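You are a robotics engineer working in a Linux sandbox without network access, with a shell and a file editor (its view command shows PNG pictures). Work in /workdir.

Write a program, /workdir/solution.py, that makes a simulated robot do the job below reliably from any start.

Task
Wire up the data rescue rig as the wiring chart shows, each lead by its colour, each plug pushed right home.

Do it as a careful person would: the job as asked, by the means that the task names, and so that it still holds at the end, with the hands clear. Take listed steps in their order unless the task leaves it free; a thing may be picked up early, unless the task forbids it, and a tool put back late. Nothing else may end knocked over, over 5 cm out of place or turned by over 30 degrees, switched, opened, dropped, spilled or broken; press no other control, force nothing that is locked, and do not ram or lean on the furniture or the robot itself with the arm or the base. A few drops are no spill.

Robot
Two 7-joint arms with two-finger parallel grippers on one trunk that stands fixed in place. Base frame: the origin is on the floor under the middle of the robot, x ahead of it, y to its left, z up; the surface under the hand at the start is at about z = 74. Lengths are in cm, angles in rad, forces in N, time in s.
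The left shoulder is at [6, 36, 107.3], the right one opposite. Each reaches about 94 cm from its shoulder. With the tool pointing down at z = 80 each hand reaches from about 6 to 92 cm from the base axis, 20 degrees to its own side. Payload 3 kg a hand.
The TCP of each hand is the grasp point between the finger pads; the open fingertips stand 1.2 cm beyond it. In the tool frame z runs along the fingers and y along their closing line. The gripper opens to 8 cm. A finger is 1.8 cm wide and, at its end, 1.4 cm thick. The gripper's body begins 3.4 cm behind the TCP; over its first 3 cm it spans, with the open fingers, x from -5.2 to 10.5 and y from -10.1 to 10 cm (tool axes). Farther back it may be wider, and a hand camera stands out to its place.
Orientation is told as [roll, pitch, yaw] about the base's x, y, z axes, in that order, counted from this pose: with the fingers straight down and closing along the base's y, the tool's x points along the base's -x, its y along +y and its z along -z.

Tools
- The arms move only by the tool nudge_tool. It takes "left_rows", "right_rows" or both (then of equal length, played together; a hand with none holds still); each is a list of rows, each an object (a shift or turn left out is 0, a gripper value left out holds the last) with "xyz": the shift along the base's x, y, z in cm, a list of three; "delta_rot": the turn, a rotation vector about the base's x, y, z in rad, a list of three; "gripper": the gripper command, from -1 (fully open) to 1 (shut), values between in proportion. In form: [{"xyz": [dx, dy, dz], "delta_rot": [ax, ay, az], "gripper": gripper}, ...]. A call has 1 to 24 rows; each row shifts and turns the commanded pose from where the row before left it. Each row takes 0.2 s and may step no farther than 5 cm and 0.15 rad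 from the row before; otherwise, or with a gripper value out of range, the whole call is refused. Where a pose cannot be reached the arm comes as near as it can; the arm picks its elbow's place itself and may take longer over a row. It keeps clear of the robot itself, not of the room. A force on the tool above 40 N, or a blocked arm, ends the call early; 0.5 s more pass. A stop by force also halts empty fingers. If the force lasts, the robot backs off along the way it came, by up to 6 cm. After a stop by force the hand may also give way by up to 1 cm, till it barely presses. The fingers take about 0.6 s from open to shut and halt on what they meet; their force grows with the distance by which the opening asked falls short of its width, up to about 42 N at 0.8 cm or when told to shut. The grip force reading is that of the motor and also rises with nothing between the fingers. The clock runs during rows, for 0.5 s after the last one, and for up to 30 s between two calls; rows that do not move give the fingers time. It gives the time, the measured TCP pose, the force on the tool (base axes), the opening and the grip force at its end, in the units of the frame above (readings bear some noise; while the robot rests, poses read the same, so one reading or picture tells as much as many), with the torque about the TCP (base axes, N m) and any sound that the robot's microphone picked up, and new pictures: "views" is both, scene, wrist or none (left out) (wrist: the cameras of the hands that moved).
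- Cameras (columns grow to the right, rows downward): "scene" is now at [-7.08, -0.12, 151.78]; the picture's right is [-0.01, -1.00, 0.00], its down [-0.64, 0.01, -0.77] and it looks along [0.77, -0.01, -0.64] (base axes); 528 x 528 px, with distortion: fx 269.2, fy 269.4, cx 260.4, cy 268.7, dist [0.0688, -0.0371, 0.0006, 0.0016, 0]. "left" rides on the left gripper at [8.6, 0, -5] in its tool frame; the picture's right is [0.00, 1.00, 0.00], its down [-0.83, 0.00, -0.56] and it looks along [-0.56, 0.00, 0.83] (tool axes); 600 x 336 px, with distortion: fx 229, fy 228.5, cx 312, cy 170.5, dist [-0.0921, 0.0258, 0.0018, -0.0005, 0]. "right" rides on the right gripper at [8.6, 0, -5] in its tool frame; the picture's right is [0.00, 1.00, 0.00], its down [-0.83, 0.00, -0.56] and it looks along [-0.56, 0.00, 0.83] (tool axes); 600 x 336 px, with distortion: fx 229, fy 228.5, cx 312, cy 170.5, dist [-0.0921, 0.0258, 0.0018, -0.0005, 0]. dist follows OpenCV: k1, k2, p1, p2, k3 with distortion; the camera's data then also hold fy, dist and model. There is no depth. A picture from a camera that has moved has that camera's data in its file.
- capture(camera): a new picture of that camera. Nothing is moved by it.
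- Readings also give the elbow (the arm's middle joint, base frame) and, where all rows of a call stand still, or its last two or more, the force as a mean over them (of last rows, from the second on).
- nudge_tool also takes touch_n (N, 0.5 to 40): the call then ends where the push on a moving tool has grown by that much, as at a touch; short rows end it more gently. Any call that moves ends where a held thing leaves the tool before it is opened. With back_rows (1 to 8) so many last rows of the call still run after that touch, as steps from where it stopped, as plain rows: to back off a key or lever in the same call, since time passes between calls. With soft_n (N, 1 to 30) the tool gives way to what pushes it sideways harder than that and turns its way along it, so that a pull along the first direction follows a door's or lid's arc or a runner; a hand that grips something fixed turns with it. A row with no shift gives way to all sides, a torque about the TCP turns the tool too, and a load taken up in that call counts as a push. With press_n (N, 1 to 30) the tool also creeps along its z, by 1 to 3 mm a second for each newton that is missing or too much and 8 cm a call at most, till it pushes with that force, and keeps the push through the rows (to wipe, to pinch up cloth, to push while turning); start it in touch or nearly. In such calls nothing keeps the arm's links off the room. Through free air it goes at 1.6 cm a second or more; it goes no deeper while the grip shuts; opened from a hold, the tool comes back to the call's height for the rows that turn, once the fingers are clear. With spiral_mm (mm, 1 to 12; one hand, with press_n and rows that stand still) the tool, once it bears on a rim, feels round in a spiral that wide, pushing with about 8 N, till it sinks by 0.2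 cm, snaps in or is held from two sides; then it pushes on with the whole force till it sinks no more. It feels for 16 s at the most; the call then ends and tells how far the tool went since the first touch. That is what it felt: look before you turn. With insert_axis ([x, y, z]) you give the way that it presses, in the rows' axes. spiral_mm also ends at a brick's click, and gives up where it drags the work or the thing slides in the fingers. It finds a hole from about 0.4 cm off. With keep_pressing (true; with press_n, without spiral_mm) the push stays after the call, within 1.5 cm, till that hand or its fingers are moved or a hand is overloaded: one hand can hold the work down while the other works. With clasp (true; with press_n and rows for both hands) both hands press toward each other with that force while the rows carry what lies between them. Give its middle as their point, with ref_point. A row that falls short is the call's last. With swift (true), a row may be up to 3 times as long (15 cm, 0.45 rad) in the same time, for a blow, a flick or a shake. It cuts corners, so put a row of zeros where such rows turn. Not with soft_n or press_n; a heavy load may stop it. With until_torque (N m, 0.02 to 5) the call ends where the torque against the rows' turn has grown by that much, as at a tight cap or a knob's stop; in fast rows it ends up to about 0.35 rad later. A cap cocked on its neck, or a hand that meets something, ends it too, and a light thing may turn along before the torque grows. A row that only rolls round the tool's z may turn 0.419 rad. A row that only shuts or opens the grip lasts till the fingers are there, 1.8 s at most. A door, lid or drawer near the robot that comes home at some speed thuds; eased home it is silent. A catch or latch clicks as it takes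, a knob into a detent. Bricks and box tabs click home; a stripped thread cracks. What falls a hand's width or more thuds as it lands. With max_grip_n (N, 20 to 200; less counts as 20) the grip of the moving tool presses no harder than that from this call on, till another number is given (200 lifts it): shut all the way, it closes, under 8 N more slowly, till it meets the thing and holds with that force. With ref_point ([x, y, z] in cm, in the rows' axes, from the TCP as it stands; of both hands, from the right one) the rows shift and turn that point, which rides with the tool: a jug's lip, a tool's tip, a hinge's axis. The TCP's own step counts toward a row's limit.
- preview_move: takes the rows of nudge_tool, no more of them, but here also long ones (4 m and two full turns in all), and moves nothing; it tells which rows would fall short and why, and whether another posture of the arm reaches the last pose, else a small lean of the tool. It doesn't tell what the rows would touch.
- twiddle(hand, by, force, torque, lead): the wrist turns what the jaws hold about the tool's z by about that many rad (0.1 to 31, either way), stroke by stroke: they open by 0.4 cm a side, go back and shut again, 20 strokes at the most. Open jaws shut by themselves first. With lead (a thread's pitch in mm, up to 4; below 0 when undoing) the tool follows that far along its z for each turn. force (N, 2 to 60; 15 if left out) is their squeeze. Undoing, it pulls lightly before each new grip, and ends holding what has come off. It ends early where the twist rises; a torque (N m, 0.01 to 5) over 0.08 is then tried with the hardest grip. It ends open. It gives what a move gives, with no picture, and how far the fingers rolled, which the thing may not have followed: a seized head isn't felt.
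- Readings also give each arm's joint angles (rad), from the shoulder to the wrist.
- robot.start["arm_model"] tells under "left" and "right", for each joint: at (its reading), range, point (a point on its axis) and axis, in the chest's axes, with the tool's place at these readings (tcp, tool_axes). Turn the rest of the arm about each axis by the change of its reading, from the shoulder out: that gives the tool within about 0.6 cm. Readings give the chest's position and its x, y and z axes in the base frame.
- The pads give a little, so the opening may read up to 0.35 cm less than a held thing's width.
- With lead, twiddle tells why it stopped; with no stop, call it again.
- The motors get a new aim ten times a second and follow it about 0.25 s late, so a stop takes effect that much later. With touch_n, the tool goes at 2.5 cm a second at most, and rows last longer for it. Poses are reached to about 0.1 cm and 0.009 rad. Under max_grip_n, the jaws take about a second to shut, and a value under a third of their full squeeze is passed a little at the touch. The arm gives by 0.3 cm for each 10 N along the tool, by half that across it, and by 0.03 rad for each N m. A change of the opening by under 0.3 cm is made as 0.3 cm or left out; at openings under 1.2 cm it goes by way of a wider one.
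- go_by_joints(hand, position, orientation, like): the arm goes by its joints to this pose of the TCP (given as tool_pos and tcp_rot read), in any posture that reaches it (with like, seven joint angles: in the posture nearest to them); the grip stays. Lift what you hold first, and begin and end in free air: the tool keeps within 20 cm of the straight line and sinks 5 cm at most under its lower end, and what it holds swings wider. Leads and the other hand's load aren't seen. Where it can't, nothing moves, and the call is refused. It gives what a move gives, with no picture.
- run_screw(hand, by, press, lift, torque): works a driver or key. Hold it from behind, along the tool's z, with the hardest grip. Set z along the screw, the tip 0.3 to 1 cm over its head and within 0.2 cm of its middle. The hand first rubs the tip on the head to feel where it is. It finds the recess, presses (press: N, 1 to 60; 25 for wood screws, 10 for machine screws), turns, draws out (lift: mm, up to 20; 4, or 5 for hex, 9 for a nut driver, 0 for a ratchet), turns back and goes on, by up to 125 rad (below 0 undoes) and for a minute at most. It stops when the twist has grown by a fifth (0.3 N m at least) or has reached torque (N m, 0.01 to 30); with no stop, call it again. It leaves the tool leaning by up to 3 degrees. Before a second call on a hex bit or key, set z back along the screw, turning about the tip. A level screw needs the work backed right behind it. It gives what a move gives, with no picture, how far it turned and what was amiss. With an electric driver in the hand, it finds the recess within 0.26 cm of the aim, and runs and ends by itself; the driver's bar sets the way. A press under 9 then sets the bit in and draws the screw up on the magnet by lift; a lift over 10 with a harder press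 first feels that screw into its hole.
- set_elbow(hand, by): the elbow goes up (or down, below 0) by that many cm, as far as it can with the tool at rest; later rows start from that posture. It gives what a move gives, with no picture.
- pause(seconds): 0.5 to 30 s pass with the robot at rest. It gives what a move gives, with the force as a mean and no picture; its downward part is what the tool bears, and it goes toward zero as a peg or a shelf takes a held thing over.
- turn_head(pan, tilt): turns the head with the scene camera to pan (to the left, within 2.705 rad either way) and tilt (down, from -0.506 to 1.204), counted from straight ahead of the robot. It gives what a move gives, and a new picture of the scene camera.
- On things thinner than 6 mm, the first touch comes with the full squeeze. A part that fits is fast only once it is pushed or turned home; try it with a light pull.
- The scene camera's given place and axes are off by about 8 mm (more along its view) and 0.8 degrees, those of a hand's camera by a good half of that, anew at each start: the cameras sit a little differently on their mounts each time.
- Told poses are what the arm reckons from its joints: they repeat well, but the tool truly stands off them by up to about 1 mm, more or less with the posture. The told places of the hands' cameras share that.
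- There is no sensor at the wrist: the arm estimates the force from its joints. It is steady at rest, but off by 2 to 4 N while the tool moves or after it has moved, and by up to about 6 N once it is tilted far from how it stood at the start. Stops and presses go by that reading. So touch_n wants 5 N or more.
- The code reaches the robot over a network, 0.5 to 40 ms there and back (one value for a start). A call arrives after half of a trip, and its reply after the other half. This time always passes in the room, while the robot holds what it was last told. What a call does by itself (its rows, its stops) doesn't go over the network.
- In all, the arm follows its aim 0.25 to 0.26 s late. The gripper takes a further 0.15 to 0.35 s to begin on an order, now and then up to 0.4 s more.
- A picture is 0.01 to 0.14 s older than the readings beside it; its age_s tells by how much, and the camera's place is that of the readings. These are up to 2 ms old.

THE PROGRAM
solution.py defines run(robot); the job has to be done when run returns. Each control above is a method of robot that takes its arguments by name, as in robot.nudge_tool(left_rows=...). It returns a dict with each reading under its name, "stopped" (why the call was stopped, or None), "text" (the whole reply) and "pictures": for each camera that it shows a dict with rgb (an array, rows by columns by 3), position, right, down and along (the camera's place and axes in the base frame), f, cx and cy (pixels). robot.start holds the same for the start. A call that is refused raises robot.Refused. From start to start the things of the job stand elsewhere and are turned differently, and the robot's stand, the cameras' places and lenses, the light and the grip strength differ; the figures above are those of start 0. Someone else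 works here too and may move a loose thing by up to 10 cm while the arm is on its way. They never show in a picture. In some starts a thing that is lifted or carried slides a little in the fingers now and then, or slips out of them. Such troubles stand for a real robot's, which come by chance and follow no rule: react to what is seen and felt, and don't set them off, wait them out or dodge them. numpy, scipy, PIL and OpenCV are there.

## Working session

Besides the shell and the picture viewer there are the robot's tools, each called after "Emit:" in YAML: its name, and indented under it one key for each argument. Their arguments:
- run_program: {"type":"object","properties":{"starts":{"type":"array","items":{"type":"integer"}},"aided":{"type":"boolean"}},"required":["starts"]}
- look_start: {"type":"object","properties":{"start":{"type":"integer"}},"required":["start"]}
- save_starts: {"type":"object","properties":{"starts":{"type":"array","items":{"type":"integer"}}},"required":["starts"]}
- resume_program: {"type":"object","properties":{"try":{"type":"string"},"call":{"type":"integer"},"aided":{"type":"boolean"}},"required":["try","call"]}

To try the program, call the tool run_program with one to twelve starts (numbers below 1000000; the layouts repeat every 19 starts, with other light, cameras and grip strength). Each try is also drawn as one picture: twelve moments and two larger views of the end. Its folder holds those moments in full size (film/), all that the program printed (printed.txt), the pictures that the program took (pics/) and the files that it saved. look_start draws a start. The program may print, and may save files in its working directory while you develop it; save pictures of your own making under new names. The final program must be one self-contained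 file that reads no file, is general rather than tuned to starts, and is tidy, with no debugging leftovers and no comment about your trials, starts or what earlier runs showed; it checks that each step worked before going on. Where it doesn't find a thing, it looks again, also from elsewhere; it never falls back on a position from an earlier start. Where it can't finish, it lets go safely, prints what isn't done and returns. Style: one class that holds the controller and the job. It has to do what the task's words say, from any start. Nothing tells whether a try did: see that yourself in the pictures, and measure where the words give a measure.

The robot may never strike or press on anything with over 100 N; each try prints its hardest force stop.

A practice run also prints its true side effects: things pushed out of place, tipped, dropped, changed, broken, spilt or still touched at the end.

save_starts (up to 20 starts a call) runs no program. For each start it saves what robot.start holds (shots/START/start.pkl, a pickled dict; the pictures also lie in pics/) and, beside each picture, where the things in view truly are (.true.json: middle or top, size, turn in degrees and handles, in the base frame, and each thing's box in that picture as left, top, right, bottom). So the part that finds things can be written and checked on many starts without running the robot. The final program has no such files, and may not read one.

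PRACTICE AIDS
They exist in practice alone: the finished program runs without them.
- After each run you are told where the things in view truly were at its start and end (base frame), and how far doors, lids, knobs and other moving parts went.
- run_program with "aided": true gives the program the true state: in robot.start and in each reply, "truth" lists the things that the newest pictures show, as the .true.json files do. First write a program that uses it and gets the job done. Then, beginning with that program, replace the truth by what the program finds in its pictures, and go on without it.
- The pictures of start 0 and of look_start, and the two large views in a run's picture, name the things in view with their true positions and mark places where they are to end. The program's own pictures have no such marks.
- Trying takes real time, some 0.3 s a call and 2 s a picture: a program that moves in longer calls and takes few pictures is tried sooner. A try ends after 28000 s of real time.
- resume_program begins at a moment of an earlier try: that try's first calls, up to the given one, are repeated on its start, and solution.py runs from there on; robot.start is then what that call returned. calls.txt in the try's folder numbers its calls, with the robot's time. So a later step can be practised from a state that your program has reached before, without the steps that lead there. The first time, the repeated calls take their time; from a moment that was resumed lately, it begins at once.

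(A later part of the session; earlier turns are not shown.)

```bash
cd /workdir && cat src/c_vision.py src/d_leads.py
```

```text
    # ---------------------------------------------------------------- cameras

    def look(self, hand):
        picture = self.robot.capture(camera=hand)['pictures'][hand]
        return self.place(Record(hand=hand, picture=picture, rgb=picture['rgb'], shares=None), self.rig, self.mount[hand])

    def place(self, view, rig, mount):
        """Sets the view's camera in the rig's frame, corrected for how it sits on its mount."""
        origin, axes = self.placement(rig)
        told = np.array([view.picture[name] for name in ('right', 'down', 'along')], float)
        view.origin = (view.picture['position'] + mount[:3] @ told - origin) @ axes
        view.axes = Rotation.from_rotvec(mount[3:]).as_matrix().T @ told @ axes
        return view

    @staticmethod
    def project(view, points):
        """Pixels of points; those far outside the field of view land far outside the picture."""
        local = (np.asarray(points, float) - view.origin) @ view.axes.T
        depth = np.maximum(local[..., 2], 0.01)
        x, y = np.clip(local[..., 0] / depth, -3, 3), np.clip(local[..., 1] / depth, -3, 3)
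        lens = view.picture
        k1, k2, p1, p2, k3 = lens['dist']
        r2 = x * x + y * y
        scale = 1 + r2 * (k1 + r2 * (k2 + r2 * k3))
        return np.stack([(x * scale + 2 * p1 * x * y + p2 * (r2 + 2 * x * x)) * lens['f'] + lens['cx'],
                         (y * scale + 2 * p2 * x * y + p1 * (r2 + 2 * y * y)) * lens['fy'] + lens['cy']], -1)

    @staticmethod
    def inside(view, pixels, border=0):
        size = np.array(view.rgb.shape[1::-1]) - 1
        return np.all((pixels >= border) & (pixels <= size - border), -1)

    def sample(self, view, image, points, method=cv2.INTER_LINEAR):
        pixels = self.project(view, points).astype(np.float32)
        return cv2.remap(image, pixels[..., 0], pixels[..., 1], method)

    @staticmethod
    def chroma(rgb):
        red, green, blue = np.moveaxis(np.log(cv2.GaussianBlur(rgb.astype(np.float32), (0, 0), 0.6) + 12), -1, 0)
        return np.stack([(red - blue) / 2 ** 0.5, (2 * green - red - blue) / 6 ** 0.5], -1)

    def shares(self, view):
        """For each lead, how much of its colour each pixel shows."""
        if view.shares is None:
            chroma = self.chroma(view.rgb) - self.mat[view.hand]
            view.shares = {}
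            for colour, (a, b) in CHROMA.items():
                size = np.hypot(a, b)
                along = np.maximum(chroma @ [a, b] / size, 0)
                across = chroma @ [-b, a] / size / (0.06 + 0.18 * along)
                view.shares[colour] = (along / size * np.exp(-np.minimum(across ** 4, 50))).astype(np.float32)
        return view.shares

    # ---------------------------------------------------------------- the rig

    def find_rig(self, views):
        """Rough place of the rig: where the devices' colours match the pictures best."""
        points, colours = [], []
        for low, high, top, rgb in DEVICES:
            for y in np.arange(low + 0.6, high, 1.5):
                points += [(0, y, 0.7), (0, y, top / 2), (0, y, top - 0.7), (0.8, y, top), (7.5, y, top),
                           (-0.8, y, 0), (-2, y, 0)]
                colours += [np.multiply(rgb, 0.8)] * 3 + [np.multiply(rgb, 1.1)] * 2 + [MAT_RGB] * 2
        x, y, z = np.transpose(points)
        expected = np.log(np.array(colours) + 10)
        views = [self.place(view, np.zeros(3), np.zeros(6)) for view in views]
        images = [np.log(cv2.GaussianBlur(view.rgb, (0, 0), 1.5).astype(np.float32) + 10) for view in views]

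        def best_of(*ranges):
            rigs = np.stack(np.meshgrid(*ranges), -1).reshape(-1, 3)
            cos, sin = np.cos(rigs[:, 2:]), np.sin(rigs[:, 2:])
            world = np.stack([rigs[:, :1] + cos * x - sin * y, rigs[:, 1:2] + sin * x + cos * y, z + 0 * cos], -1)
            score = 0
            for view, image in zip(views, images):
                seen = self.inside(view, self.project(view, world))[..., None]
                error = self.sample(view, image, world) - expected
                error -= (error * seen).sum(1, keepdims=True) / (seen.sum(1, keepdims=True) + 1e-9)
                light = error.mean(2, keepdims=True)
                match = np.exp(-light ** 2 / 0.12 - ((error - light) ** 2).sum(2, keepdims=True) / 0.03)
                score = score + (seen * (match - 0.2)).sum((1, 2))
            return rigs[score.argmax()]

        rig = best_of(np.arange(54, 80, 1.5), np.arange(-24, 24, 2.0), np.radians(np.arange(-12, 13, 3)))
        for step in (0.5, 0.2):
            rig = best_of(*[value + np.arange(-4, 5) * step * unit for value, unit in zip(rig, (1, 1, 0.02))])
        return rig

    def find_socket(self, view, name, radius):
        """The middle of a socket on its face, found as a hole with a rim; None if it is not seen well."""
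        y, kind = SOCKETS[name]
        guess = np.array([0.0, y, SOCKET_Z])
        if not self.inside(view, self.project(view, guess), 15):
            return None
        cell, (wide, high), reach = 0.02, KINDS[kind].hole, int(radius / 0.02)
        columns, lines = int((wide / 2 + 0.35) / cell), int((high / 2 + 0.35) / cell)
        u, v = np.meshgrid(np.arange(-columns, columns + 1) * cell, np.arange(-lines, lines + 1) * cell)
        distance = np.hypot(u, v) - wide / 2 if kind == 'barrel' else np.maximum(abs(u) - wide / 2, abs(v) - high / 2)
        blur = 0.8 * (guess - view.origin) @ view.axes[2] / view.picture['f'] / cell
        shapes = [cv2.GaussianBlur(np.clip(0.5 - (distance - rim) / cell, 0, 1), (0, 0), blur) for rim in (0, 0.08)]
        basis = np.linalg.qr(np.stack([a.ravel() for a in [np.ones_like(u), u, v] + shapes], 1))[0]
        across, up = np.meshgrid(np.arange(-columns - reach, columns + reach + 1) * cell,
                                 np.arange(-lines - reach, lines + reach + 1) * cell)
        face = guess + np.stack([0 * up, across, up], -1)
        patch = self.sample(view, view.rgb.mean(2).astype(np.float32), face, cv2.INTER_CUBIC)
        patch -= patch.mean()
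        parts = [cv2.matchTemplate(patch, b.reshape(u.shape).astype(np.float32), cv2.TM_CCORR) ** 2 for b in basis.T]
        energy = cv2.matchTemplate(patch ** 2, np.ones(u.shape, np.float32), cv2.TM_CCORR) - sum(parts[:3])
        score = (parts[3] + parts[4]) / (np.maximum(energy, 0) + 0.5 * u.size)
        line, column = np.unravel_index(score.argmax(), score.shape)
        if score.max() < 0.7 or not (0 < line < 2 * reach and 0 < column < 2 * reach):
            return None
        return guess + np.array([0, column - reach, line - reach]) * cell

    def fit_rig(self, views):
        """Fits the rig's place and both camera mounts to the sockets seen; True if they agree."""
        values = np.r_[self.rig, np.zeros(12)]
        mounts = {'left': slice(3, 9), 'right': slice(9, 15)}

        def errors(values, sightings):
            for view in views:
                self.place(view, values[:3], values[mounts[view.hand]])
            misses = [self.project(view, (0, SOCKETS[name][0], SOCKET_Z)) - pixel for view, name, pixel in sightings]
            return np.concatenate(misses + [values[3:] / np.tile([1, 1, 1, 0.02, 0.02, 0.02], 2)])

        for radius in (1.5, 0.5, 0.3):
            errors(values, [])
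            found = [(view, name, self.find_socket(view, name, radius)) for view in views for name in SOCKETS]
            sightings = [(view, name, self.project(view, point)) for view, name, point in found if point is not None]
            if len(sightings) < 12:
                return False
            fit = least_squares(errors, values, args=(sightings,), loss='cauchy', f_scale=radius * 2.5, x_scale='jac')
            values = fit.x
        good = np.linalg.norm(fit.fun[:-12].reshape(-1, 2), axis=1) < 1.5
        if any(sum(ok and view.hand == hand for ok, (view, _, _) in zip(good, sightings)) < 9 for hand in SIDE):
            return False
        self.rig, self.mount = values[:3], {hand: values[mounts[hand]] for hand in SIDE}
        return True

    def calibrate(self):
        """Finds the rig, then measures it and the cameras from several sides."""
        stations = [((-9, 27, 11, -20, 8, 0), (-9, -9, 10, 0, 14, 0)),
                    ((-8, 24, 8, 0, 16, 0), (-9, -14, 9, 30, 10, 8)),
                    ((-9, 14, 9, 25, 10, -8), (-8, -24, 8, 0, 16, 0)),
                    ((-9, 6, 10, -15, 14, 0), (-9, -30, 11, -20, 8, -8))]
        self.move({hand: [self.aimed(hand, z=max(24.0 - self.aimed(hand)[2], 0.0))] for hand in SIDE}, opening=8.0)
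        for attempt, (x, y, z) in enumerate([(50, 20, 28), (42, 28, 34), (56, 18, 26)]):
            self.move({hand: [self.to_rig(self.pose(x, y * side, BENCH_Z + z))] for hand, side in SIDE.items()}, settle=1)
            self.rig = self.find_rig([self.look(hand) for hand in SIDE])
            views = []
            for pair in stations:
                poses = [self.pose(*station) + [-attempt, 0, attempt, 0, 0, 0] for station in pair]
                self.move({hand: [pose] for hand, pose in zip(SIDE, poses)}, settle=2)
                views += [self.look(hand) for hand in SIDE]
            self.move({hand: [self.aimed(hand, z=7.0)] for hand in SIDE})
            if self.fit_rig(views):
                return True
        return False

    # ---------------------------------------------------------------- the leads

    def kind(self, colour):
        return KINDS[SOCKETS[WIRING[colour][0]][1]]

    def survey(self, shift=0.0):
        """Looks down on the whole mat and finds the cords and the loose plugs."""
        self.views = []
        stations = [(30.0, -10.0), (10.0, -30.0)]
        if abs(self.aimed('left')[1]) < abs(self.aimed('right')[1]):
            stations.reverse()
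        for pair in stations:
            self.move({hand: [self.pose(-7.5 - abs(shift), y + shift, TRAVEL_Z, tilt=-25)] for hand, y in zip(SIDE, pair)},
                      opening=8.0, settle=1)
            self.views += [self.look(hand) for hand in SIDE]
        self.chart_mat()

    def chart_mat(self):
        """Makes a map of the mat from the views: 0 where it is bare, else the number of the lead."""
        x, y = np.meshgrid(np.arange(*MAP_X, MAP_CELL), np.arange(*MAP_Y, MAP_CELL), indexing='ij')
        cells = np.stack([x, y, np.full_like(x, CORD / 2)], -1)
        nearest = np.argmin([abs(y[0] - view.origin[1]) for view in self.views], 0)
        self.labels = np.zeros(x.shape, np.uint8)
        for index, view in enumerate(self.views):
            band = cells[:, nearest == index]
            if view.hand not in self.mat:
                self.mat[view.hand] = np.median(self.sample(view, self.chroma(view.rgb), band[80:220]), (0, 1))
            shares = np.stack(list(self.shares(view).values()), -1)
            for low, high, top, _ in DEVICES:
                corners = [(a, b, c) for a in (-0.1, DEVICE_DEPTH + 0.3) for c in (0, top + 0.3)
                           for b in np.linspace(low - 0.3, high + 0.3, 4)]
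                cv2.fillConvexPoly(shares, cv2.convexHull(self.project(view, corners).round().astype(np.int32)), 0)
            shares = self.sample(view, shares, band)
            self.labels[:, nearest == index] = np.where(shares.max(2) > 0.42, shares.argmax(2) + 1, 0)
        self.labels[(x > 0) & (abs(y) < DEVICES[0][1])] = 0
        self.check_seats()
        self.plugs = [plug for colour in WIRING for plug in self.find_plugs(colour)]

    def view_over(self, y):
        return min(self.views, key=lambda view: abs(view.origin[1] - y))

    def number(self, colour):
        return list(CHROMA).index(colour) + 1

    def labels_at(self, points):
        cells = np.round((np.asarray(points) - [MAP_X[0], MAP_Y[0]]) / MAP_CELL).astype(int)
        cells = np.clip(cells, 0, np.array(self.labels.shape) - 1)
        return self.labels[cells[..., 0], cells[..., 1]]

    def patch(self, point, yaw, along, across, step=0.15):
        """Points that fill a rectangle laid out from a point, along a heading and across it."""
        a, b = np.meshgrid(*[np.linspace(low, high, int((high - low) / step) + 2) for low, high in (along, across)])
        return point + a.reshape(-1, 1) * self.heading(yaw) + b.reshape(-1, 1) * self.heading(yaw + np.pi / 2)

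    def find_plugs(self, colour):
        """The loose plugs of a lead: thick ends on the map that a plug's outline fits."""
        kind, own = self.kind(colour), self.labels == self.number(colour)
        likeness = np.where(own, 1.0, 0.5 * (self.labels > 0)).astype(np.float32)
        likeness = cv2.copyMakeBorder(likeness, 50, 50, 50, 50, cv2.BORDER_CONSTANT)
        u, v = np.mgrid[-35:36, -35:36] * MAP_CELL
        yaws, kernels = np.radians(np.arange(-180, 180, 10)), []
        for yaw in yaws:
            along, across = u * np.cos(yaw) + v * np.sin(yaw), abs(v * np.cos(yaw) - u * np.sin(yaw))
            gap = np.maximum(abs(along) - BODY / 2, across - kind.width / 2)
            tail = (abs(abs(along) - 2.3) < 0.6) & (across < 0.25)
            parts = [(gap < 0, 1.0), ((gap > 0.45) & (gap < 0.9) & (across > 0.6), -1.0),
                     (tail & (along < 0), 0.25), (tail & (along > 0), -0.25)]
            kernels.append(sum(weight * part / part.sum() for part, weight in parts).astype(np.float32))
        thickness, plugs = cv2.GaussianBlur(own.astype(np.float32), (0, 0), 4.5), []
        for socket in set(WIRING[colour]) & set(self.seated):
            rear, eye = np.array([-BODY, SOCKETS[socket][0], SOCKET_Z]), self.view_over(SOCKETS[socket][0]).origin
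            shadow = (eye + (rear - eye) * eye[2] / (eye[2] - rear[2]) - [MAP_X[0], MAP_Y[0], 0]) / MAP_CELL
            cv2.circle(thickness, (int(shadow[1]), int(shadow[0])), 26, 0, -1)
        for _ in range(5):
            line, column = np.unravel_index(thickness.argmax(), thickness.shape)
            if thickness[line, column] < 0.52:
                break
            scores = np.array([cv2.matchTemplate(likeness[line:line + 101, column:column + 101], kernel, cv2.TM_CCORR)
                               for kernel in kernels])
            turn, down, right = np.unravel_index(scores.argmax(), scores.shape)
            line, column = line + down - 15, column + right - 15
            cv2.circle(thickness, (int(column), int(line)), 24, 0, -1)
            point = np.array([MAP_X[0] + line * MAP_CELL, MAP_Y[0] + column * MAP_CELL, CORD / 2])
            view = self.view_over(point[1])
            point += (view.origin - point) * (kind.height - CORD) / 2 / view.origin[2]
            if scores.max() > 0.7:
                pose, misfit = self.fit_plug(view, colour, np.r_[point, 0, 0, yaws[turn]], (1, 1, 0, 0, 0, 0.5))
                plugs.append(Record(colour=colour, pose=pose, misfit=misfit, score=scores.max(), cord=None))
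        found = []
        for plug in sorted(plugs, key=lambda plug: -plug.score):
            if plug.misfit < 0.3 and all(np.linalg.norm((plug.pose - other.pose)[:2]) > 1.1 for other in found):
                found.append(plug)
        return found[:len(set(WIRING[colour]) - set(self.seated))]

    def fit_plug(self, view, colour, guess, spread):
        """Fits a plug's outline to its colour in a view. spread tells how far each part of the pose
        may be off. Gives the pose and the share of the outline that does not fit."""
        kind, shares, spread = self.kind(colour), self.shares(view), np.array(spread, float)
        signs = np.stack(np.meshgrid(*[(-0.5, 0.5)] * 3), -1).reshape(-1, 3)
        body = signs * (np.array([BODY, kind.width, kind.height]) - 2 * ROUNDING)
        relief = signs * (RELIEF + 0.4 - 2 * ROUNDING, 0.7 - 2 * ROUNDING, 0.6 - 2 * ROUNDING) - ((BODY + RELIEF) / 2 - 0.2, 0, 0)
        cord = signs * (1.3, 0.8, 0.8) - (BODY / 2 + RELIEF + 0.7, 0, 0)
        scale = view.picture['f'] / max((guess[:3] - view.origin) @ view.axes[2], 1.0)
        others = np.max([share for name, share in shares.items() if name != colour], 0)
        others = cv2.dilate(others, np.ones((3, 3), np.uint8))
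        free = spread > 0

        def distance(corners, pose, pixels):
            outline = self.project(view, pose[:3] + corners @ self.axes(pose).T)
            outline = outline[cv2.convexHull(outline.astype(np.float32), returnPoints=False)[:, 0]]
            normals = (np.roll(outline, -1, 0) - outline) @ [[0, -1], [1, 0]]
            normals /= np.linalg.norm(normals, axis=1, keepdims=True) + 1e-9
            return (pixels @ normals.T - (outline * normals).sum(1)).max(1) / scale - ROUNDING

        def errors(values, pixels, seen, soft):
            pose = guess.copy()
            pose[free] += values * spread[free]
            gap = np.minimum(distance(body, pose, pixels), distance(relief, pose, pixels))
            return np.r_[0.5 - 0.5 * np.tanh(gap / soft) - seen, 0.3 * values]

        stride, half = max(int(scale / 14), 1), int(4.2 * scale)
        box = np.stack(np.meshgrid(*[np.arange(-half, half + 1, stride)] * 2), -1).reshape(-1, 2)
        box += self.project(view, guess[:3]).round().astype(int)
        box = box[self.inside(view, box)]
        pose, values = guess.copy(), np.zeros(free.sum())
        for margin, soft in ((0.9, 0.2), (0.4, 0.03 + 0.8 / scale)):
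            gap = distance(body, pose, box)
            keep = (gap < margin) & (others[box[:, 1], box[:, 0]] < 0.4)
            keep &= (gap < 0) | (distance(cord, pose, box) > 0)
            pixels, core = box[keep], gap[keep] < 0
            if core.sum() < 20:
                return pose, 1.0
            share = shares[colour][pixels[:, 1], pixels[:, 0]]
            light = view.rgb[pixels[:, 1], pixels[:, 0]].max(1)
            share = share * np.minimum(light / (0.45 * np.median(light[core]) + 1), 1) ** 2
            seen = np.clip(2 * share / max(np.percentile(share[core], 60), 0.6) - 0.5, 0, 1)
            fit = least_squares(errors, values, args=(pixels, seen, soft), max_nfev=25)
            values = fit.x
            pose[free] = guess[free] + values * spread[free]
        return pose, np.abs(fit.fun[:len(seen)]).sum() / core.sum()

    def trace(self, colour, start):
        """The cord from a point on it to its far end, as points 0.5 cm apart."""
        cells = np.argwhere(self.labels == self.number(colour)) * MAP_CELL + [MAP_X[0], MAP_Y[0]]
        if len(cells) < 100:
            return np.zeros((0, 2))
        _, bins, counts = np.unique(np.floor(cells / 0.8) @ [1000, 1], return_inverse=True, return_counts=True)
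        nodes = np.stack([np.bincount(bins, cells[:, k]) / counts for k in (0, 1)], 1)[counts >= 4]
        nodes = np.vstack([np.median(cells, 0) if start is None else start, nodes])
        gaps = np.linalg.norm(nodes[:, None] - nodes, axis=2) + 1e-6
        allowed = gaps < 4.0
        allowed[0, 1 + gaps[0, 1:].argmin()] = True
        cost, before = dijkstra(np.where(allowed, gaps ** 1.3, 0), indices=0, return_predecessors=True)
        order = [np.where(np.isfinite(cost), cost, -1).argmax()]
        while order[-1] != 0:
            order.append(before[order[-1]])
        path = nodes[order[::-1]]
        run = np.r_[0, np.cumsum(np.linalg.norm(np.diff(path, axis=0), axis=1))]
        path = np.stack([np.interp(np.arange(0, run[-1], 0.5), run, path[:, k]) for k in (0, 1)], 1)
        weights = np.exp(-np.sum((path[:, None] - cells) ** 2, 2) / 0.4)
        return (weights @ cells + 0.1 * path) / (weights.sum(1, keepdims=True) + 0.1)

    def cord_of(self, plug):
        if plug.cord is None:
            plug.cord = self.trace(plug.colour, plug.pose[:2] - (BODY / 2 + RELIEF) * self.heading(plug.pose[5]))
        return plug.cord

    def covers(self, plug):
        """Where a plug's cord lies under another lead, as pairs of y and that lead's colour."""
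        cord = self.cord_of(plug)
        points = np.vstack([cord[:-1] + share * np.diff(cord, axis=0) for share in (0, 0.25, 0.5, 0.75)])
        return sorted({(round(point[1]), list(CHROMA)[label - 1]) for point, label in zip(points, self.labels_at(points))
                       if label not in (0, self.number(plug.colour))})

    def hidden_plug(self, colour):
        """A stand-in for a plug that is not seen: the far end of its cord, if that can be followed."""
        known = [plug.pose[:2] for plug in self.plugs if plug.colour == colour]
        known += [(-4.5, SOCKETS[socket][0]) for socket in WIRING[colour] if socket in self.seated]
        cord = self.trace(colour, known[0] if known else None)[::-1]
        if len(cord) and not known:
            cord = self.trace(colour, cord[0])
        if len(cord) < 24:
            return None
        way = cord[0] - cord[6]
        pose = np.r_[cord[2], 0.6, 0, 0, np.arctan2(way[1], way[0])]
        return Record(colour=colour, pose=pose, misfit=1.0, cord=cord[6:])

    def home_pose(self, socket):
        return self.pose(-BODY / 2, SOCKETS[socket][0], SOCKET_Z)

    def check_seats(self):
        """Notes for each plug that is in whether it is home still, has crept out or is gone."""
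        for socket, seat in list(self.seated.items()):
            home = self.home_pose(socket)
            pose, misfit = self.fit_plug(self.view_over(home[1]), seat.colour, home, (0.5, 0.1, 0, 0, 0, 0.03))
            seat.out, seat.misfit = home[0] - pose[0], misfit
            if misfit > 0.5 or seat.out > 1.2:
                del self.seated[socket]
                continue
            if seat.first is None:
                seat.first = seat.out
            seat.loose = not seat.snapped or seat.out > 0.27 or seat.out > seat.first + 0.12
```

```bash
cd /workdir && cat src/e_plan.py
```

```text
    # ---------------------------------------------------------------- what a hand can do where

    def lack(self, pose, opening):
        """How much higher the hand would have to be to clear the fixed things and the plugs that are in."""
        fingers = [(x, side * (opening / 2 + y), z) for x in (-PAD_HALF, PAD_HALF) for side in (-1, 1)
                   for y, z in ((0, -PAD_BELOW), (PAD_THICK, -PAD_BELOW), (1.7, 0.6), (2.7, 2.2))]
        points = pose[:3] + np.vstack([self.hull, fingers]) @ self.axes(pose).T
        boxes = [(0, DEVICE_DEPTH, low, high, top) for low, high, top, _ in DEVICES] + OBSTACLES
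        boxes += [(-4.5, 0, SOCKETS[socket][0] - 0.8, SOCKETS[socket][0] + 0.8, 3.8) for socket in self.seated]
        boxes = np.array(boxes) + [-0.35, 0.35, -0.35, 0.35, 0.25]
        x, y = points[:, :1], points[:, 1:2]
        over = (x > boxes[:, 0]) & (x < boxes[:, 1]) & (y > boxes[:, 2]) & (y < boxes[:, 3])
        return np.max((over * boxes[:, 4]).max(1) - points[:, 2])

    def strain(self, hand, pose):
        """How awkward a pose is for the arm; infinite where it is out of reach."""
        base = self.to_base(pose)
        way = base[:2] - [SHOULDER[0], SHOULDER[1] * SIDE[hand]]
        reach, twist = np.linalg.norm(way), np.degrees(SIDE[hand] * (base[5] - np.arctan2(way[1], way[0])))
        if reach > 78 or not -195 < twist < 135:
            return np.inf
        return max(reach - 66, 0) / 6 + max(twist - 80, 0) / 25 + max(-twist - 130, 0) / 40

    def easiest(self, hand, pose):
        """The pose with its yaw counted the way round that suits the arm, and its strain."""
        options = [pose + [0, 0, 0, 0, 0, turn] for turn in (0, -2 * np.pi, 2 * np.pi)]
        strains = [self.strain(hand, option) for option in options]
        return options[np.argmin(strains)], min(strains)

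    def low_pose(self, point, yaw, tilt, gap):
        """The pose with the fingertips that far over the bench."""
        lean = np.radians(tilt)
        return self.pose(*point, gap + PAD_BELOW * np.cos(lean) + PAD_HALF * np.sin(lean), np.degrees(yaw), tilt)

    def plugs_in(self, point, yaw, along, half, but=None):
        """Whether a loose plug reaches into a rectangle."""
        for plug in self.plugs:
            if plug is not but and np.linalg.norm(plug.pose[:2] - point) < max(np.abs(along)) + half + 3:
                kind = self.kind(plug.colour)
                outline = np.vstack([
                    self.patch(plug.pose[:2], plug.pose[5], (-BODY / 2, BODY / 2 + kind.tip),
                               (-kind.width / 2, kind.width / 2), 0.5),
                    self.patch(plug.pose[:2], plug.pose[5], (-BODY / 2 - RELIEF, 0), (-0.3, 0.3), 0.5)]) - point
                ahead, aside = outline @ self.heading(yaw), outline @ self.heading(yaw + np.pi / 2)
                if np.any((ahead > along[0]) & (ahead < along[1]) & (abs(aside) < half)):
                    return True
        return False

    def arched(self, points, labels):
        """Which of these places show a cord that may stand off the bench on its way to a socket."""
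        raised = np.zeros(len(points), bool)
        for socket, seat in self.seated.items():
            near = np.linalg.norm(points - [0, SOCKETS[socket][0]], axis=1) < 12.5
            raised |= near & (labels == self.number(seat.colour))
        return raised

    def setback_cost(self, colour, deed, point):
        """Grows with the earlier failures of such a deed near this place, and with its repeats."""
        failures = [entry for entry in self.setbacks
                    if entry[:2] == (colour, deed) and np.linalg.norm(entry[2] - point) < 2.0]
        return 3.0 * len(failures) + 0.8 * self.shifts.count((colour, deed))

    def outward(self, plug):
        """1 if the plug lies to the left of its cord, else -1."""
        cord = self.cord_of(plug)
        return np.copysign(1, plug.pose[1] - cord[:40][-1][1] if len(cord) else plug.pose[5])

    @staticmethod
    def draw_needed(y, side, socket, bars):
        """How far a plug at y has to be drawn back along its cord so that it can be lifted to its
        socket without hooking a lead that lies over the cord at one of the bars."""
        length = 0.0
        for beyond in sorted((y - bar) * side for bar in bars):
            if beyond - length > -3.0 and (beyond < (y - SOCKETS[socket][0]) * side or beyond - length < 3.0):
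                length = beyond + 5.0
        return length

    def bars(self, plug):
        """The places in y where leads that are plugged in lie over a plug's cord."""
        anchored = {seat.colour for seat in self.seated.values()}
        return [y for y, colour in self.covers(plug) if colour in anchored]

    def grasp_pose(self, pose, gap):
        return self.low_pose(pose[:2] - GRASP_BACK * self.heading(pose[5]), pose[5], GRASP_TILT, gap)

    def hands_for(self, colour, pose, socket):
        """The hands that can take a plug that lies so and bring it to the socket, the best first."""
        grasp = self.grasp_pose(pose, 0.15)
        if pose[0] < BENCH_EDGE + 0.8 or self.lack(grasp, self.kind(colour).width + 1.0) > 0:
            return []
        costs = [(self.easiest(hand, grasp)[1] + self.strain(hand, self.home_pose(socket)), hand) for hand in SIDE]
        return sorted(entry for entry in costs if np.isfinite(entry[0]))

    def plan_grasp(self, plug, socket):
        """How to take a plug by its body, or None if that cannot be done where it lies."""
        half, point, yaw = self.kind(plug.colour).width / 2, plug.pose[:2], plug.pose[5]
        hands = self.hands_for(plug.colour, plug.pose, socket)
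        if plug.misfit > 0.25 or not hands or self.plugs_in(point, yaw, (-1.5, 0.8), half + 2.15, plug):
            return None
        body = self.labels_at(self.patch(point, yaw, (-1.6, 1.2), (0.2 - half, half - 0.2)))
        if np.mean((body > 0) & (body != self.number(plug.colour))) > 0.04:
            return None
        sides = np.vstack([self.patch(point, yaw, (-1.5, 0.8), span)
                           for span in ((half, half + 2.2), (-half - 2.2, -half))])
        labels = self.labels_at(sides)
        clear = abs((sides - point) @ self.heading(yaw + np.pi / 2)) > half + 0.7
        cords = (labels > 0) & (clear | (labels != self.number(plug.colour)))
        cost = 0.5 * cords.any() + 3.0 * (cords & self.arched(sides, labels)).any()
        cost += 9.0 * any((bar - point[1]) * (bar - SOCKETS[socket][0]) < 0 for bar in self.bars(plug))
        cost += hands[0][0] + self.setback_cost(plug.colour, 'grasp', point)
        return Record(deed='grasp', plug=plug, socket=socket, point=point, cost=cost,
                      hand=hands[0][1], gap=0.42 if cords.any() else 0.15, draw=None)

    def plan_draw(self, hand, plug, partner, length):
        """Where to hold a plug so that the other plug of its lead slides that far along its cord."""
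        goal = self.cord_of(partner)[:max(int(2 * length) - 4, 1)][-1]
        side, x = np.copysign(1, plug.pose[1] - goal[1]), -16.0
        square = (LEAD_LENGTH[plug.colour] - 1.0) ** 2 - (x - goal[0]) ** 2
        for y in np.arange(53.0, -30.0, -1.0) * side:
            z = np.sqrt(max(square - (y - goal[1]) ** 2, 0))
            pose, strain = self.easiest(hand, self.pose(x, y, z, 90 * side, GRASP_TILT))
            if np.isfinite(strain) and (TRAVEL_Z + 1 if abs(y) > 42 else CARRY_Z) <= z < 36:
                return pose
        return None

    def landings(self, plug, socket):
        """Places to lay a plug down where it can be taken, as (cost, pose), the best first."""
        cord, half = self.cord_of(plug), self.kind(plug.colour).width / 2
        side, bars = self.outward(plug), self.bars(plug)
        draw = self.draw_needed(plug.pose[1], side, socket, bars)
        anchors = [np.array([0, SOCKETS[name][0]]) for name in WIRING[plug.colour] if name in self.seated]
        places = []
        for x in np.arange(-19.0, -12.0, 1.1):
            for inward in np.arange(-6.0, max(12.0, draw + 5.0) + 0.1):
                point = np.array([x, plug.pose[1] - side * inward])
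                y, way = point[1], point - cord[:45 + int(2 * max(inward, 0))][-1]
                yaw = np.clip(np.arctan2(way[1], way[0]), -1.6, 1.6)
                pose = np.r_[point, 0.6, 0, 0, yaw]
                stretch = [np.linalg.norm(point - a) - max(np.linalg.norm(plug.pose[:2] - a), 32) for a in anchors]
                if abs(y) > 39 or max(stretch, default=0) > 0 or np.linalg.norm(point - plug.pose[:2]) < 3:
                    continue
                hands = self.hands_for(plug.colour, pose, socket)
                if not hands or self.plugs_in(point, yaw, (-3.5, 3.0), half + 2.6, plug):
                    continue
                around = self.patch(point, yaw, (-3.5, 3.0), (-half - 2.6, half + 2.6), 0.3)
                labels = self.labels_at(around)
                other = (labels > 0) & (labels != self.number(plug.colour))
                aside = abs((around - point) @ self.heading(yaw + np.pi / 2))
                cost = 1.5 * (other & (aside < half + 0.3)).any() + 0.7 * (other & (aside < half + 1.0)).any()
                cost += 0.4 * other.any() + 3.0 * self.arched(around, labels).any() + 0.5 * hands[0][0]
                cost += 0.1 * np.linalg.norm(point - plug.pose[:2]) + 0.02 * abs(y - SOCKETS[socket][0])
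                cost += 0.3 * max(x + 13.5, 0) + 0.3 * max(-17.0 - x, 0)
                cost += 5.0 * (self.draw_needed(y, side, socket, bars) > 0)
                places.append((cost, pose))
        return sorted(places, key=lambda place: place[0])

    def pinches(self, plug):
        """Ways to pinch the cord behind a plug, askew if need be, the best first."""
        cord, own, found = self.cord_of(plug), self.number(plug.colour), []
        for index in range(3, min(len(cord) - 8, 60), 2):
            point, way = cord[index], cord[index - 2] - cord[index + 2]
            if point[0] < BENCH_EDGE + 0.6 or self.labels_at(point) != own:
                continue
            for skew in np.radians([0, 25, -25, 45, -45, 58, -58, 68, -68]):
                yaw = np.arctan2(way[1], way[0]) + skew
                opening = min(max(2 * (0.55 + PAD_HALF * abs(np.sin(skew))) / np.cos(skew), 1.5), 8.0)
                span = opening / 2 + PAD_THICK + 0.2
                ground = self.patch(point, yaw, (-1.1, 1.1), (-span, span))
                labels = self.labels_at(ground)
                tips = abs((ground - point) @ self.heading(yaw + np.pi / 2)) > opening / 2 + 0.1
                if (labels[tips] == own).sum() > 2 or self.plugs_in(point, yaw, (-1.1, 1.1), span):
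                    continue
                cost = 0.125 * index + 1.2 * skew ** 2 + self.setback_cost(plug.colour, 'carry', point)
                cost += 6.0 * ((labels > 0) & (labels != own)).any() + 3.0 * self.arched(ground, labels).any()
                for back in (0, np.pi):
                    poses = (self.low_pose(point, self.wrapped(yaw + back), tilt, 0.05) for tilt in (4, 10))
                    pose = next((pose for pose in poses if self.lack(pose, opening) <= 0), None)
                    for hand in SIDE if pose is not None else ():
                        turned, strain = self.easiest(hand, pose)
                        found.append(Record(hand=hand, pose=turned, opening=opening, back=back,
                                            length=0.5 * index + BODY / 2 + RELIEF,
                                            cost=cost + 0.5 * strain + 0.3 * bool(back)))
        ranked = sorted((pinch for pinch in found if np.isfinite(pinch.cost)), key=lambda pinch: -pinch.cost)
        return list({(pinch.length, pinch.hand, pinch.back): pinch for pinch in ranked}.values())

    def plan_carry(self, plug, socket):
        """How to take a plug's cord and lay the plug down in a better place, or None."""
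        pinches, bars, plans = self.pinches(plug), self.bars(plug), []
        for cost, place in self.landings(plug, socket)[:12] if pinches else ():
            for pinch in pinches:
                point = place[:2] - pinch.length * self.heading(place[5])
                turn = self.wrapped(place[5] + pinch.back - pinch.pose[5])
                goal = self.low_pose(point, pinch.pose[5] + turn, 4, 0.35)
                total = pinch.cost + cost + 0.5 * self.strain(pinch.hand, goal) + 0.4 * abs(turn)
                total += 6.0 * any((bar - point[1]) * (bar - pinch.pose[1]) < 0 for bar in bars)
                if np.isfinite(total) and point[0] > BENCH_EDGE + 1.5 and abs(point[1]) < 42:
                    plans.append((total, pinch, goal))
        for total, pinch, goal in sorted(plans, key=lambda plan: plan[0]):
            if self.plugs_in(goal[:2], goal[5], (-1.2, 1.2), 2.6, plug):
                continue
            lift = max(0.8 * pinch.length, 4.0) if plug.pose[0] < BENCH_EDGE + 1.5 else 2.0
            start = pinch.pose + [0, 0, lift, 0, 0, 0]
            middle = np.r_[min(start[0], goal[0]), (start[1] + goal[1]) / 2, start[2:]]
            path = [start, middle if start[0] > goal[0] else start, self.at_height(goal, start[2]), goal]
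            if all(self.lack(a + (b - a) * k, 2.0) <= 0 for a, b in zip(path, path[1:]) for k in (0.25, 0.5, 0.75, 1)):
                return Record(deed='carry', plug=plug, point=pinch.pose[:2], hand=pinch.hand, pose=pinch.pose,
                              opening=pinch.opening, path=path, cost=3.0 + total)
        return None

    def plan_rake(self, plug):
        """How to draw a cord away from the devices with the shut fingers, or None."""
        cord, best = self.cord_of(plug), None
        for index in range(3, min(len(cord) - 6, 70), 2):
            point, way = cord[index], cord[index - 2] - cord[index + 2]
            if point[0] < -11.0 or abs(way[0]) > abs(way[1]):
                continue
            edges = (point + [shift, 0] for shift in np.arange(0.4, 3.5, 0.15))
            edge = next((e for e in edges if not self.labels_at(self.patch(e, 0, (-0.2, 0.7), (-1.6, 1.6))).any()), None)
            if edge is None or self.plugs_in(edge, 0, (-0.3, 1.9), 1.7):
                continue
            poses = (self.raking_pose(edge, tilt) for tilt in (10, 16, 22, 26))
            pose = next((pose for pose in poses if self.lack(pose, 0.0) <= 0), None)
            if pose is None:
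                continue
            end = np.array([-13.2, edge[1]])
            lane = self.patch(edge, 0, (end[0] - edge[0] - 0.5, 0), (-1.7, 1.7), 0.25)
            labels = self.labels_at(lane)
            cost = 4.5 + 0.15 * index + 1.0 * len(set(labels) - {0, self.number(plug.colour)})
            cost += 4.0 * self.arched(lane, labels).any() + self.setback_cost(plug.colour, 'rake', point)
            cost += 2.0 * self.plugs_in(edge, 0, (end[0] - edge[0] - 2.0, 0), 2.0, plug)
            cost += 2.0 * self.plugs_in(np.array([-12.0, plug.pose[1]]), 0, (-3.0, 9.0), 2.0, plug)
            strain, hand = min((self.strain(hand, pose) + 0.01 * abs(edge[1] - 25 * side), hand)
                               for hand, side in SIDE.items())
            if np.isfinite(strain) and (best is None or cost + strain < best.cost):
                best = Record(deed='rake', plug=plug, point=point, hand=hand, pose=pose,
                              end=self.raking_pose(end, 10), cost=cost + strain)
        return best

    def raking_pose(self, edge, tilt):
        """The pose that puts the near edge of the fingertips on this place of the bench."""
        lean = np.radians(tilt)
        return self.low_pose(edge + [PAD_HALF * np.cos(lean) - PAD_BELOW * np.sin(lean), 0], 0.0, tilt, 0.03)

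    # ---------------------------------------------------------------- what to do next

    def errands(self):
        """Each loose plug with its socket; the left plug of a lead goes to the left socket."""
        pairs = []
        for colour, sockets in WIRING.items():
            empty = sorted((socket for socket in sockets if socket not in self.seated), key=lambda name: SOCKETS[name][0])
            plugs = [plug for plug in self.plugs if plug.colour == colour]
            hidden = self.hidden_plug(colour) if len(plugs) < len(empty) else None
            pairs += zip(sorted(plugs + [hidden] * (hidden is not None), key=lambda plug: plug.pose[1]), empty)
        return pairs

    def orders(self, errands):
        """For each errand, the order that begins with it and hooks the fewest leads round each other:
        its cost, and how far each plug has to be drawn back before its turn."""
        anchored = {seat.colour for seat in self.seated.values()}
        covers = [self.covers(plug) for plug, _ in errands]

        def begin_with(index, done):
            plug, socket = errands[index]
            started = [errands[k][0].colour for k in done]
            fixed = [y for y, colour in covers[index] if colour in anchored]
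            fixed += [SOCKETS[errands[k][1]][0] for k in done if errands[k][0].colour != plug.colour]
            loose = [y for y, colour in covers[index] if colour not in started]
            needs = [self.draw_needed(plug.pose[1], self.outward(plug), socket, bars) for bars in (fixed, fixed + loose)]
            if plug.colour in started:
                cost = 0.5 * (needs[1] > 0) + 0.06 * needs[1] + 3.0 * (needs[1] > 30)
            else:
                cost = 3.5 * (needs[0] > 0) + 2.0 * (needs[1] > 0)
            cost += 0.3 * len({other.colour for k, (other, _) in enumerate(errands) if k not in done}
                              & (anchored | set(started)) - {plug.colour})
            rest, draws = best_after(done | {index})
            return cost + rest, {**draws, index: needs[1]}

        @lru_cache(maxsize=None)
        def best_after(done):
            return min((begin_with(index, done) for index in range(len(errands)) if index not in done),
                       key=lambda order: order[0], default=(0.0, {}))

        return [begin_with(index, frozenset()) for index in range(len(errands))]

    def overhang(self, plug):
        """How far a plug that hangs over the bench's edge has to be drawn back to lie well on it."""
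        if plug.pose[0] > BENCH_EDGE + 1.0:
            return 0.0
        return 5.0 + 0.5 * np.argmax(np.r_[self.cord_of(plug)[:, 0] > BENCH_EDGE + 4.0, True])

    def choose(self):
        """The next deed: put a plug in, or bring it to where it can be taken."""
        errands, ranked, best = self.errands(), [], None
        for (plug, socket), (cost, draws) in zip(errands, self.orders(errands)):
            partner, draw = next(((other, max(draws[k], self.overhang(other))) for k, (other, _) in enumerate(errands)
                                  if other.colour == plug.colour and other is not plug), (None, 0.0))
            if partner is not None:
                cost -= 20.0 * (self.overhang(partner) > 0) + 15.0 * (self.overhang(plug) > 0)
            cost += 1.0 * sum(entry[0] == plug.colour for entry in self.setbacks[-4:])
            ranked.append((cost, plug, socket, partner, draw))
        for cost, plug, socket, partner, draw in sorted(ranked, key=lambda entry: entry[0]):
            if best is not None and best[0] <= cost:
                break
            plans = [self.plan_grasp(plug, socket)]
            if plans[0] is not None and draw > 0 and len(self.cord_of(partner)):
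                plans[0].draw = self.plan_draw(plans[0].hand, plug, partner, draw)
            if (plans[0] is None or plans[0].cost > 5.0) and len(self.cord_of(plug)) > 12:
                plans += [self.plan_carry(plug, socket), self.plan_rake(plug) if plug.pose[0] > -11.5 else None]
            plan = min((plan for plan in plans if plan is not None), key=lambda plan: plan.cost, default=None)
            if plan is not None and (best is None or cost + 0.25 * plan.cost < best[0]):
                best = cost + 0.25 * plan.cost, plan
```

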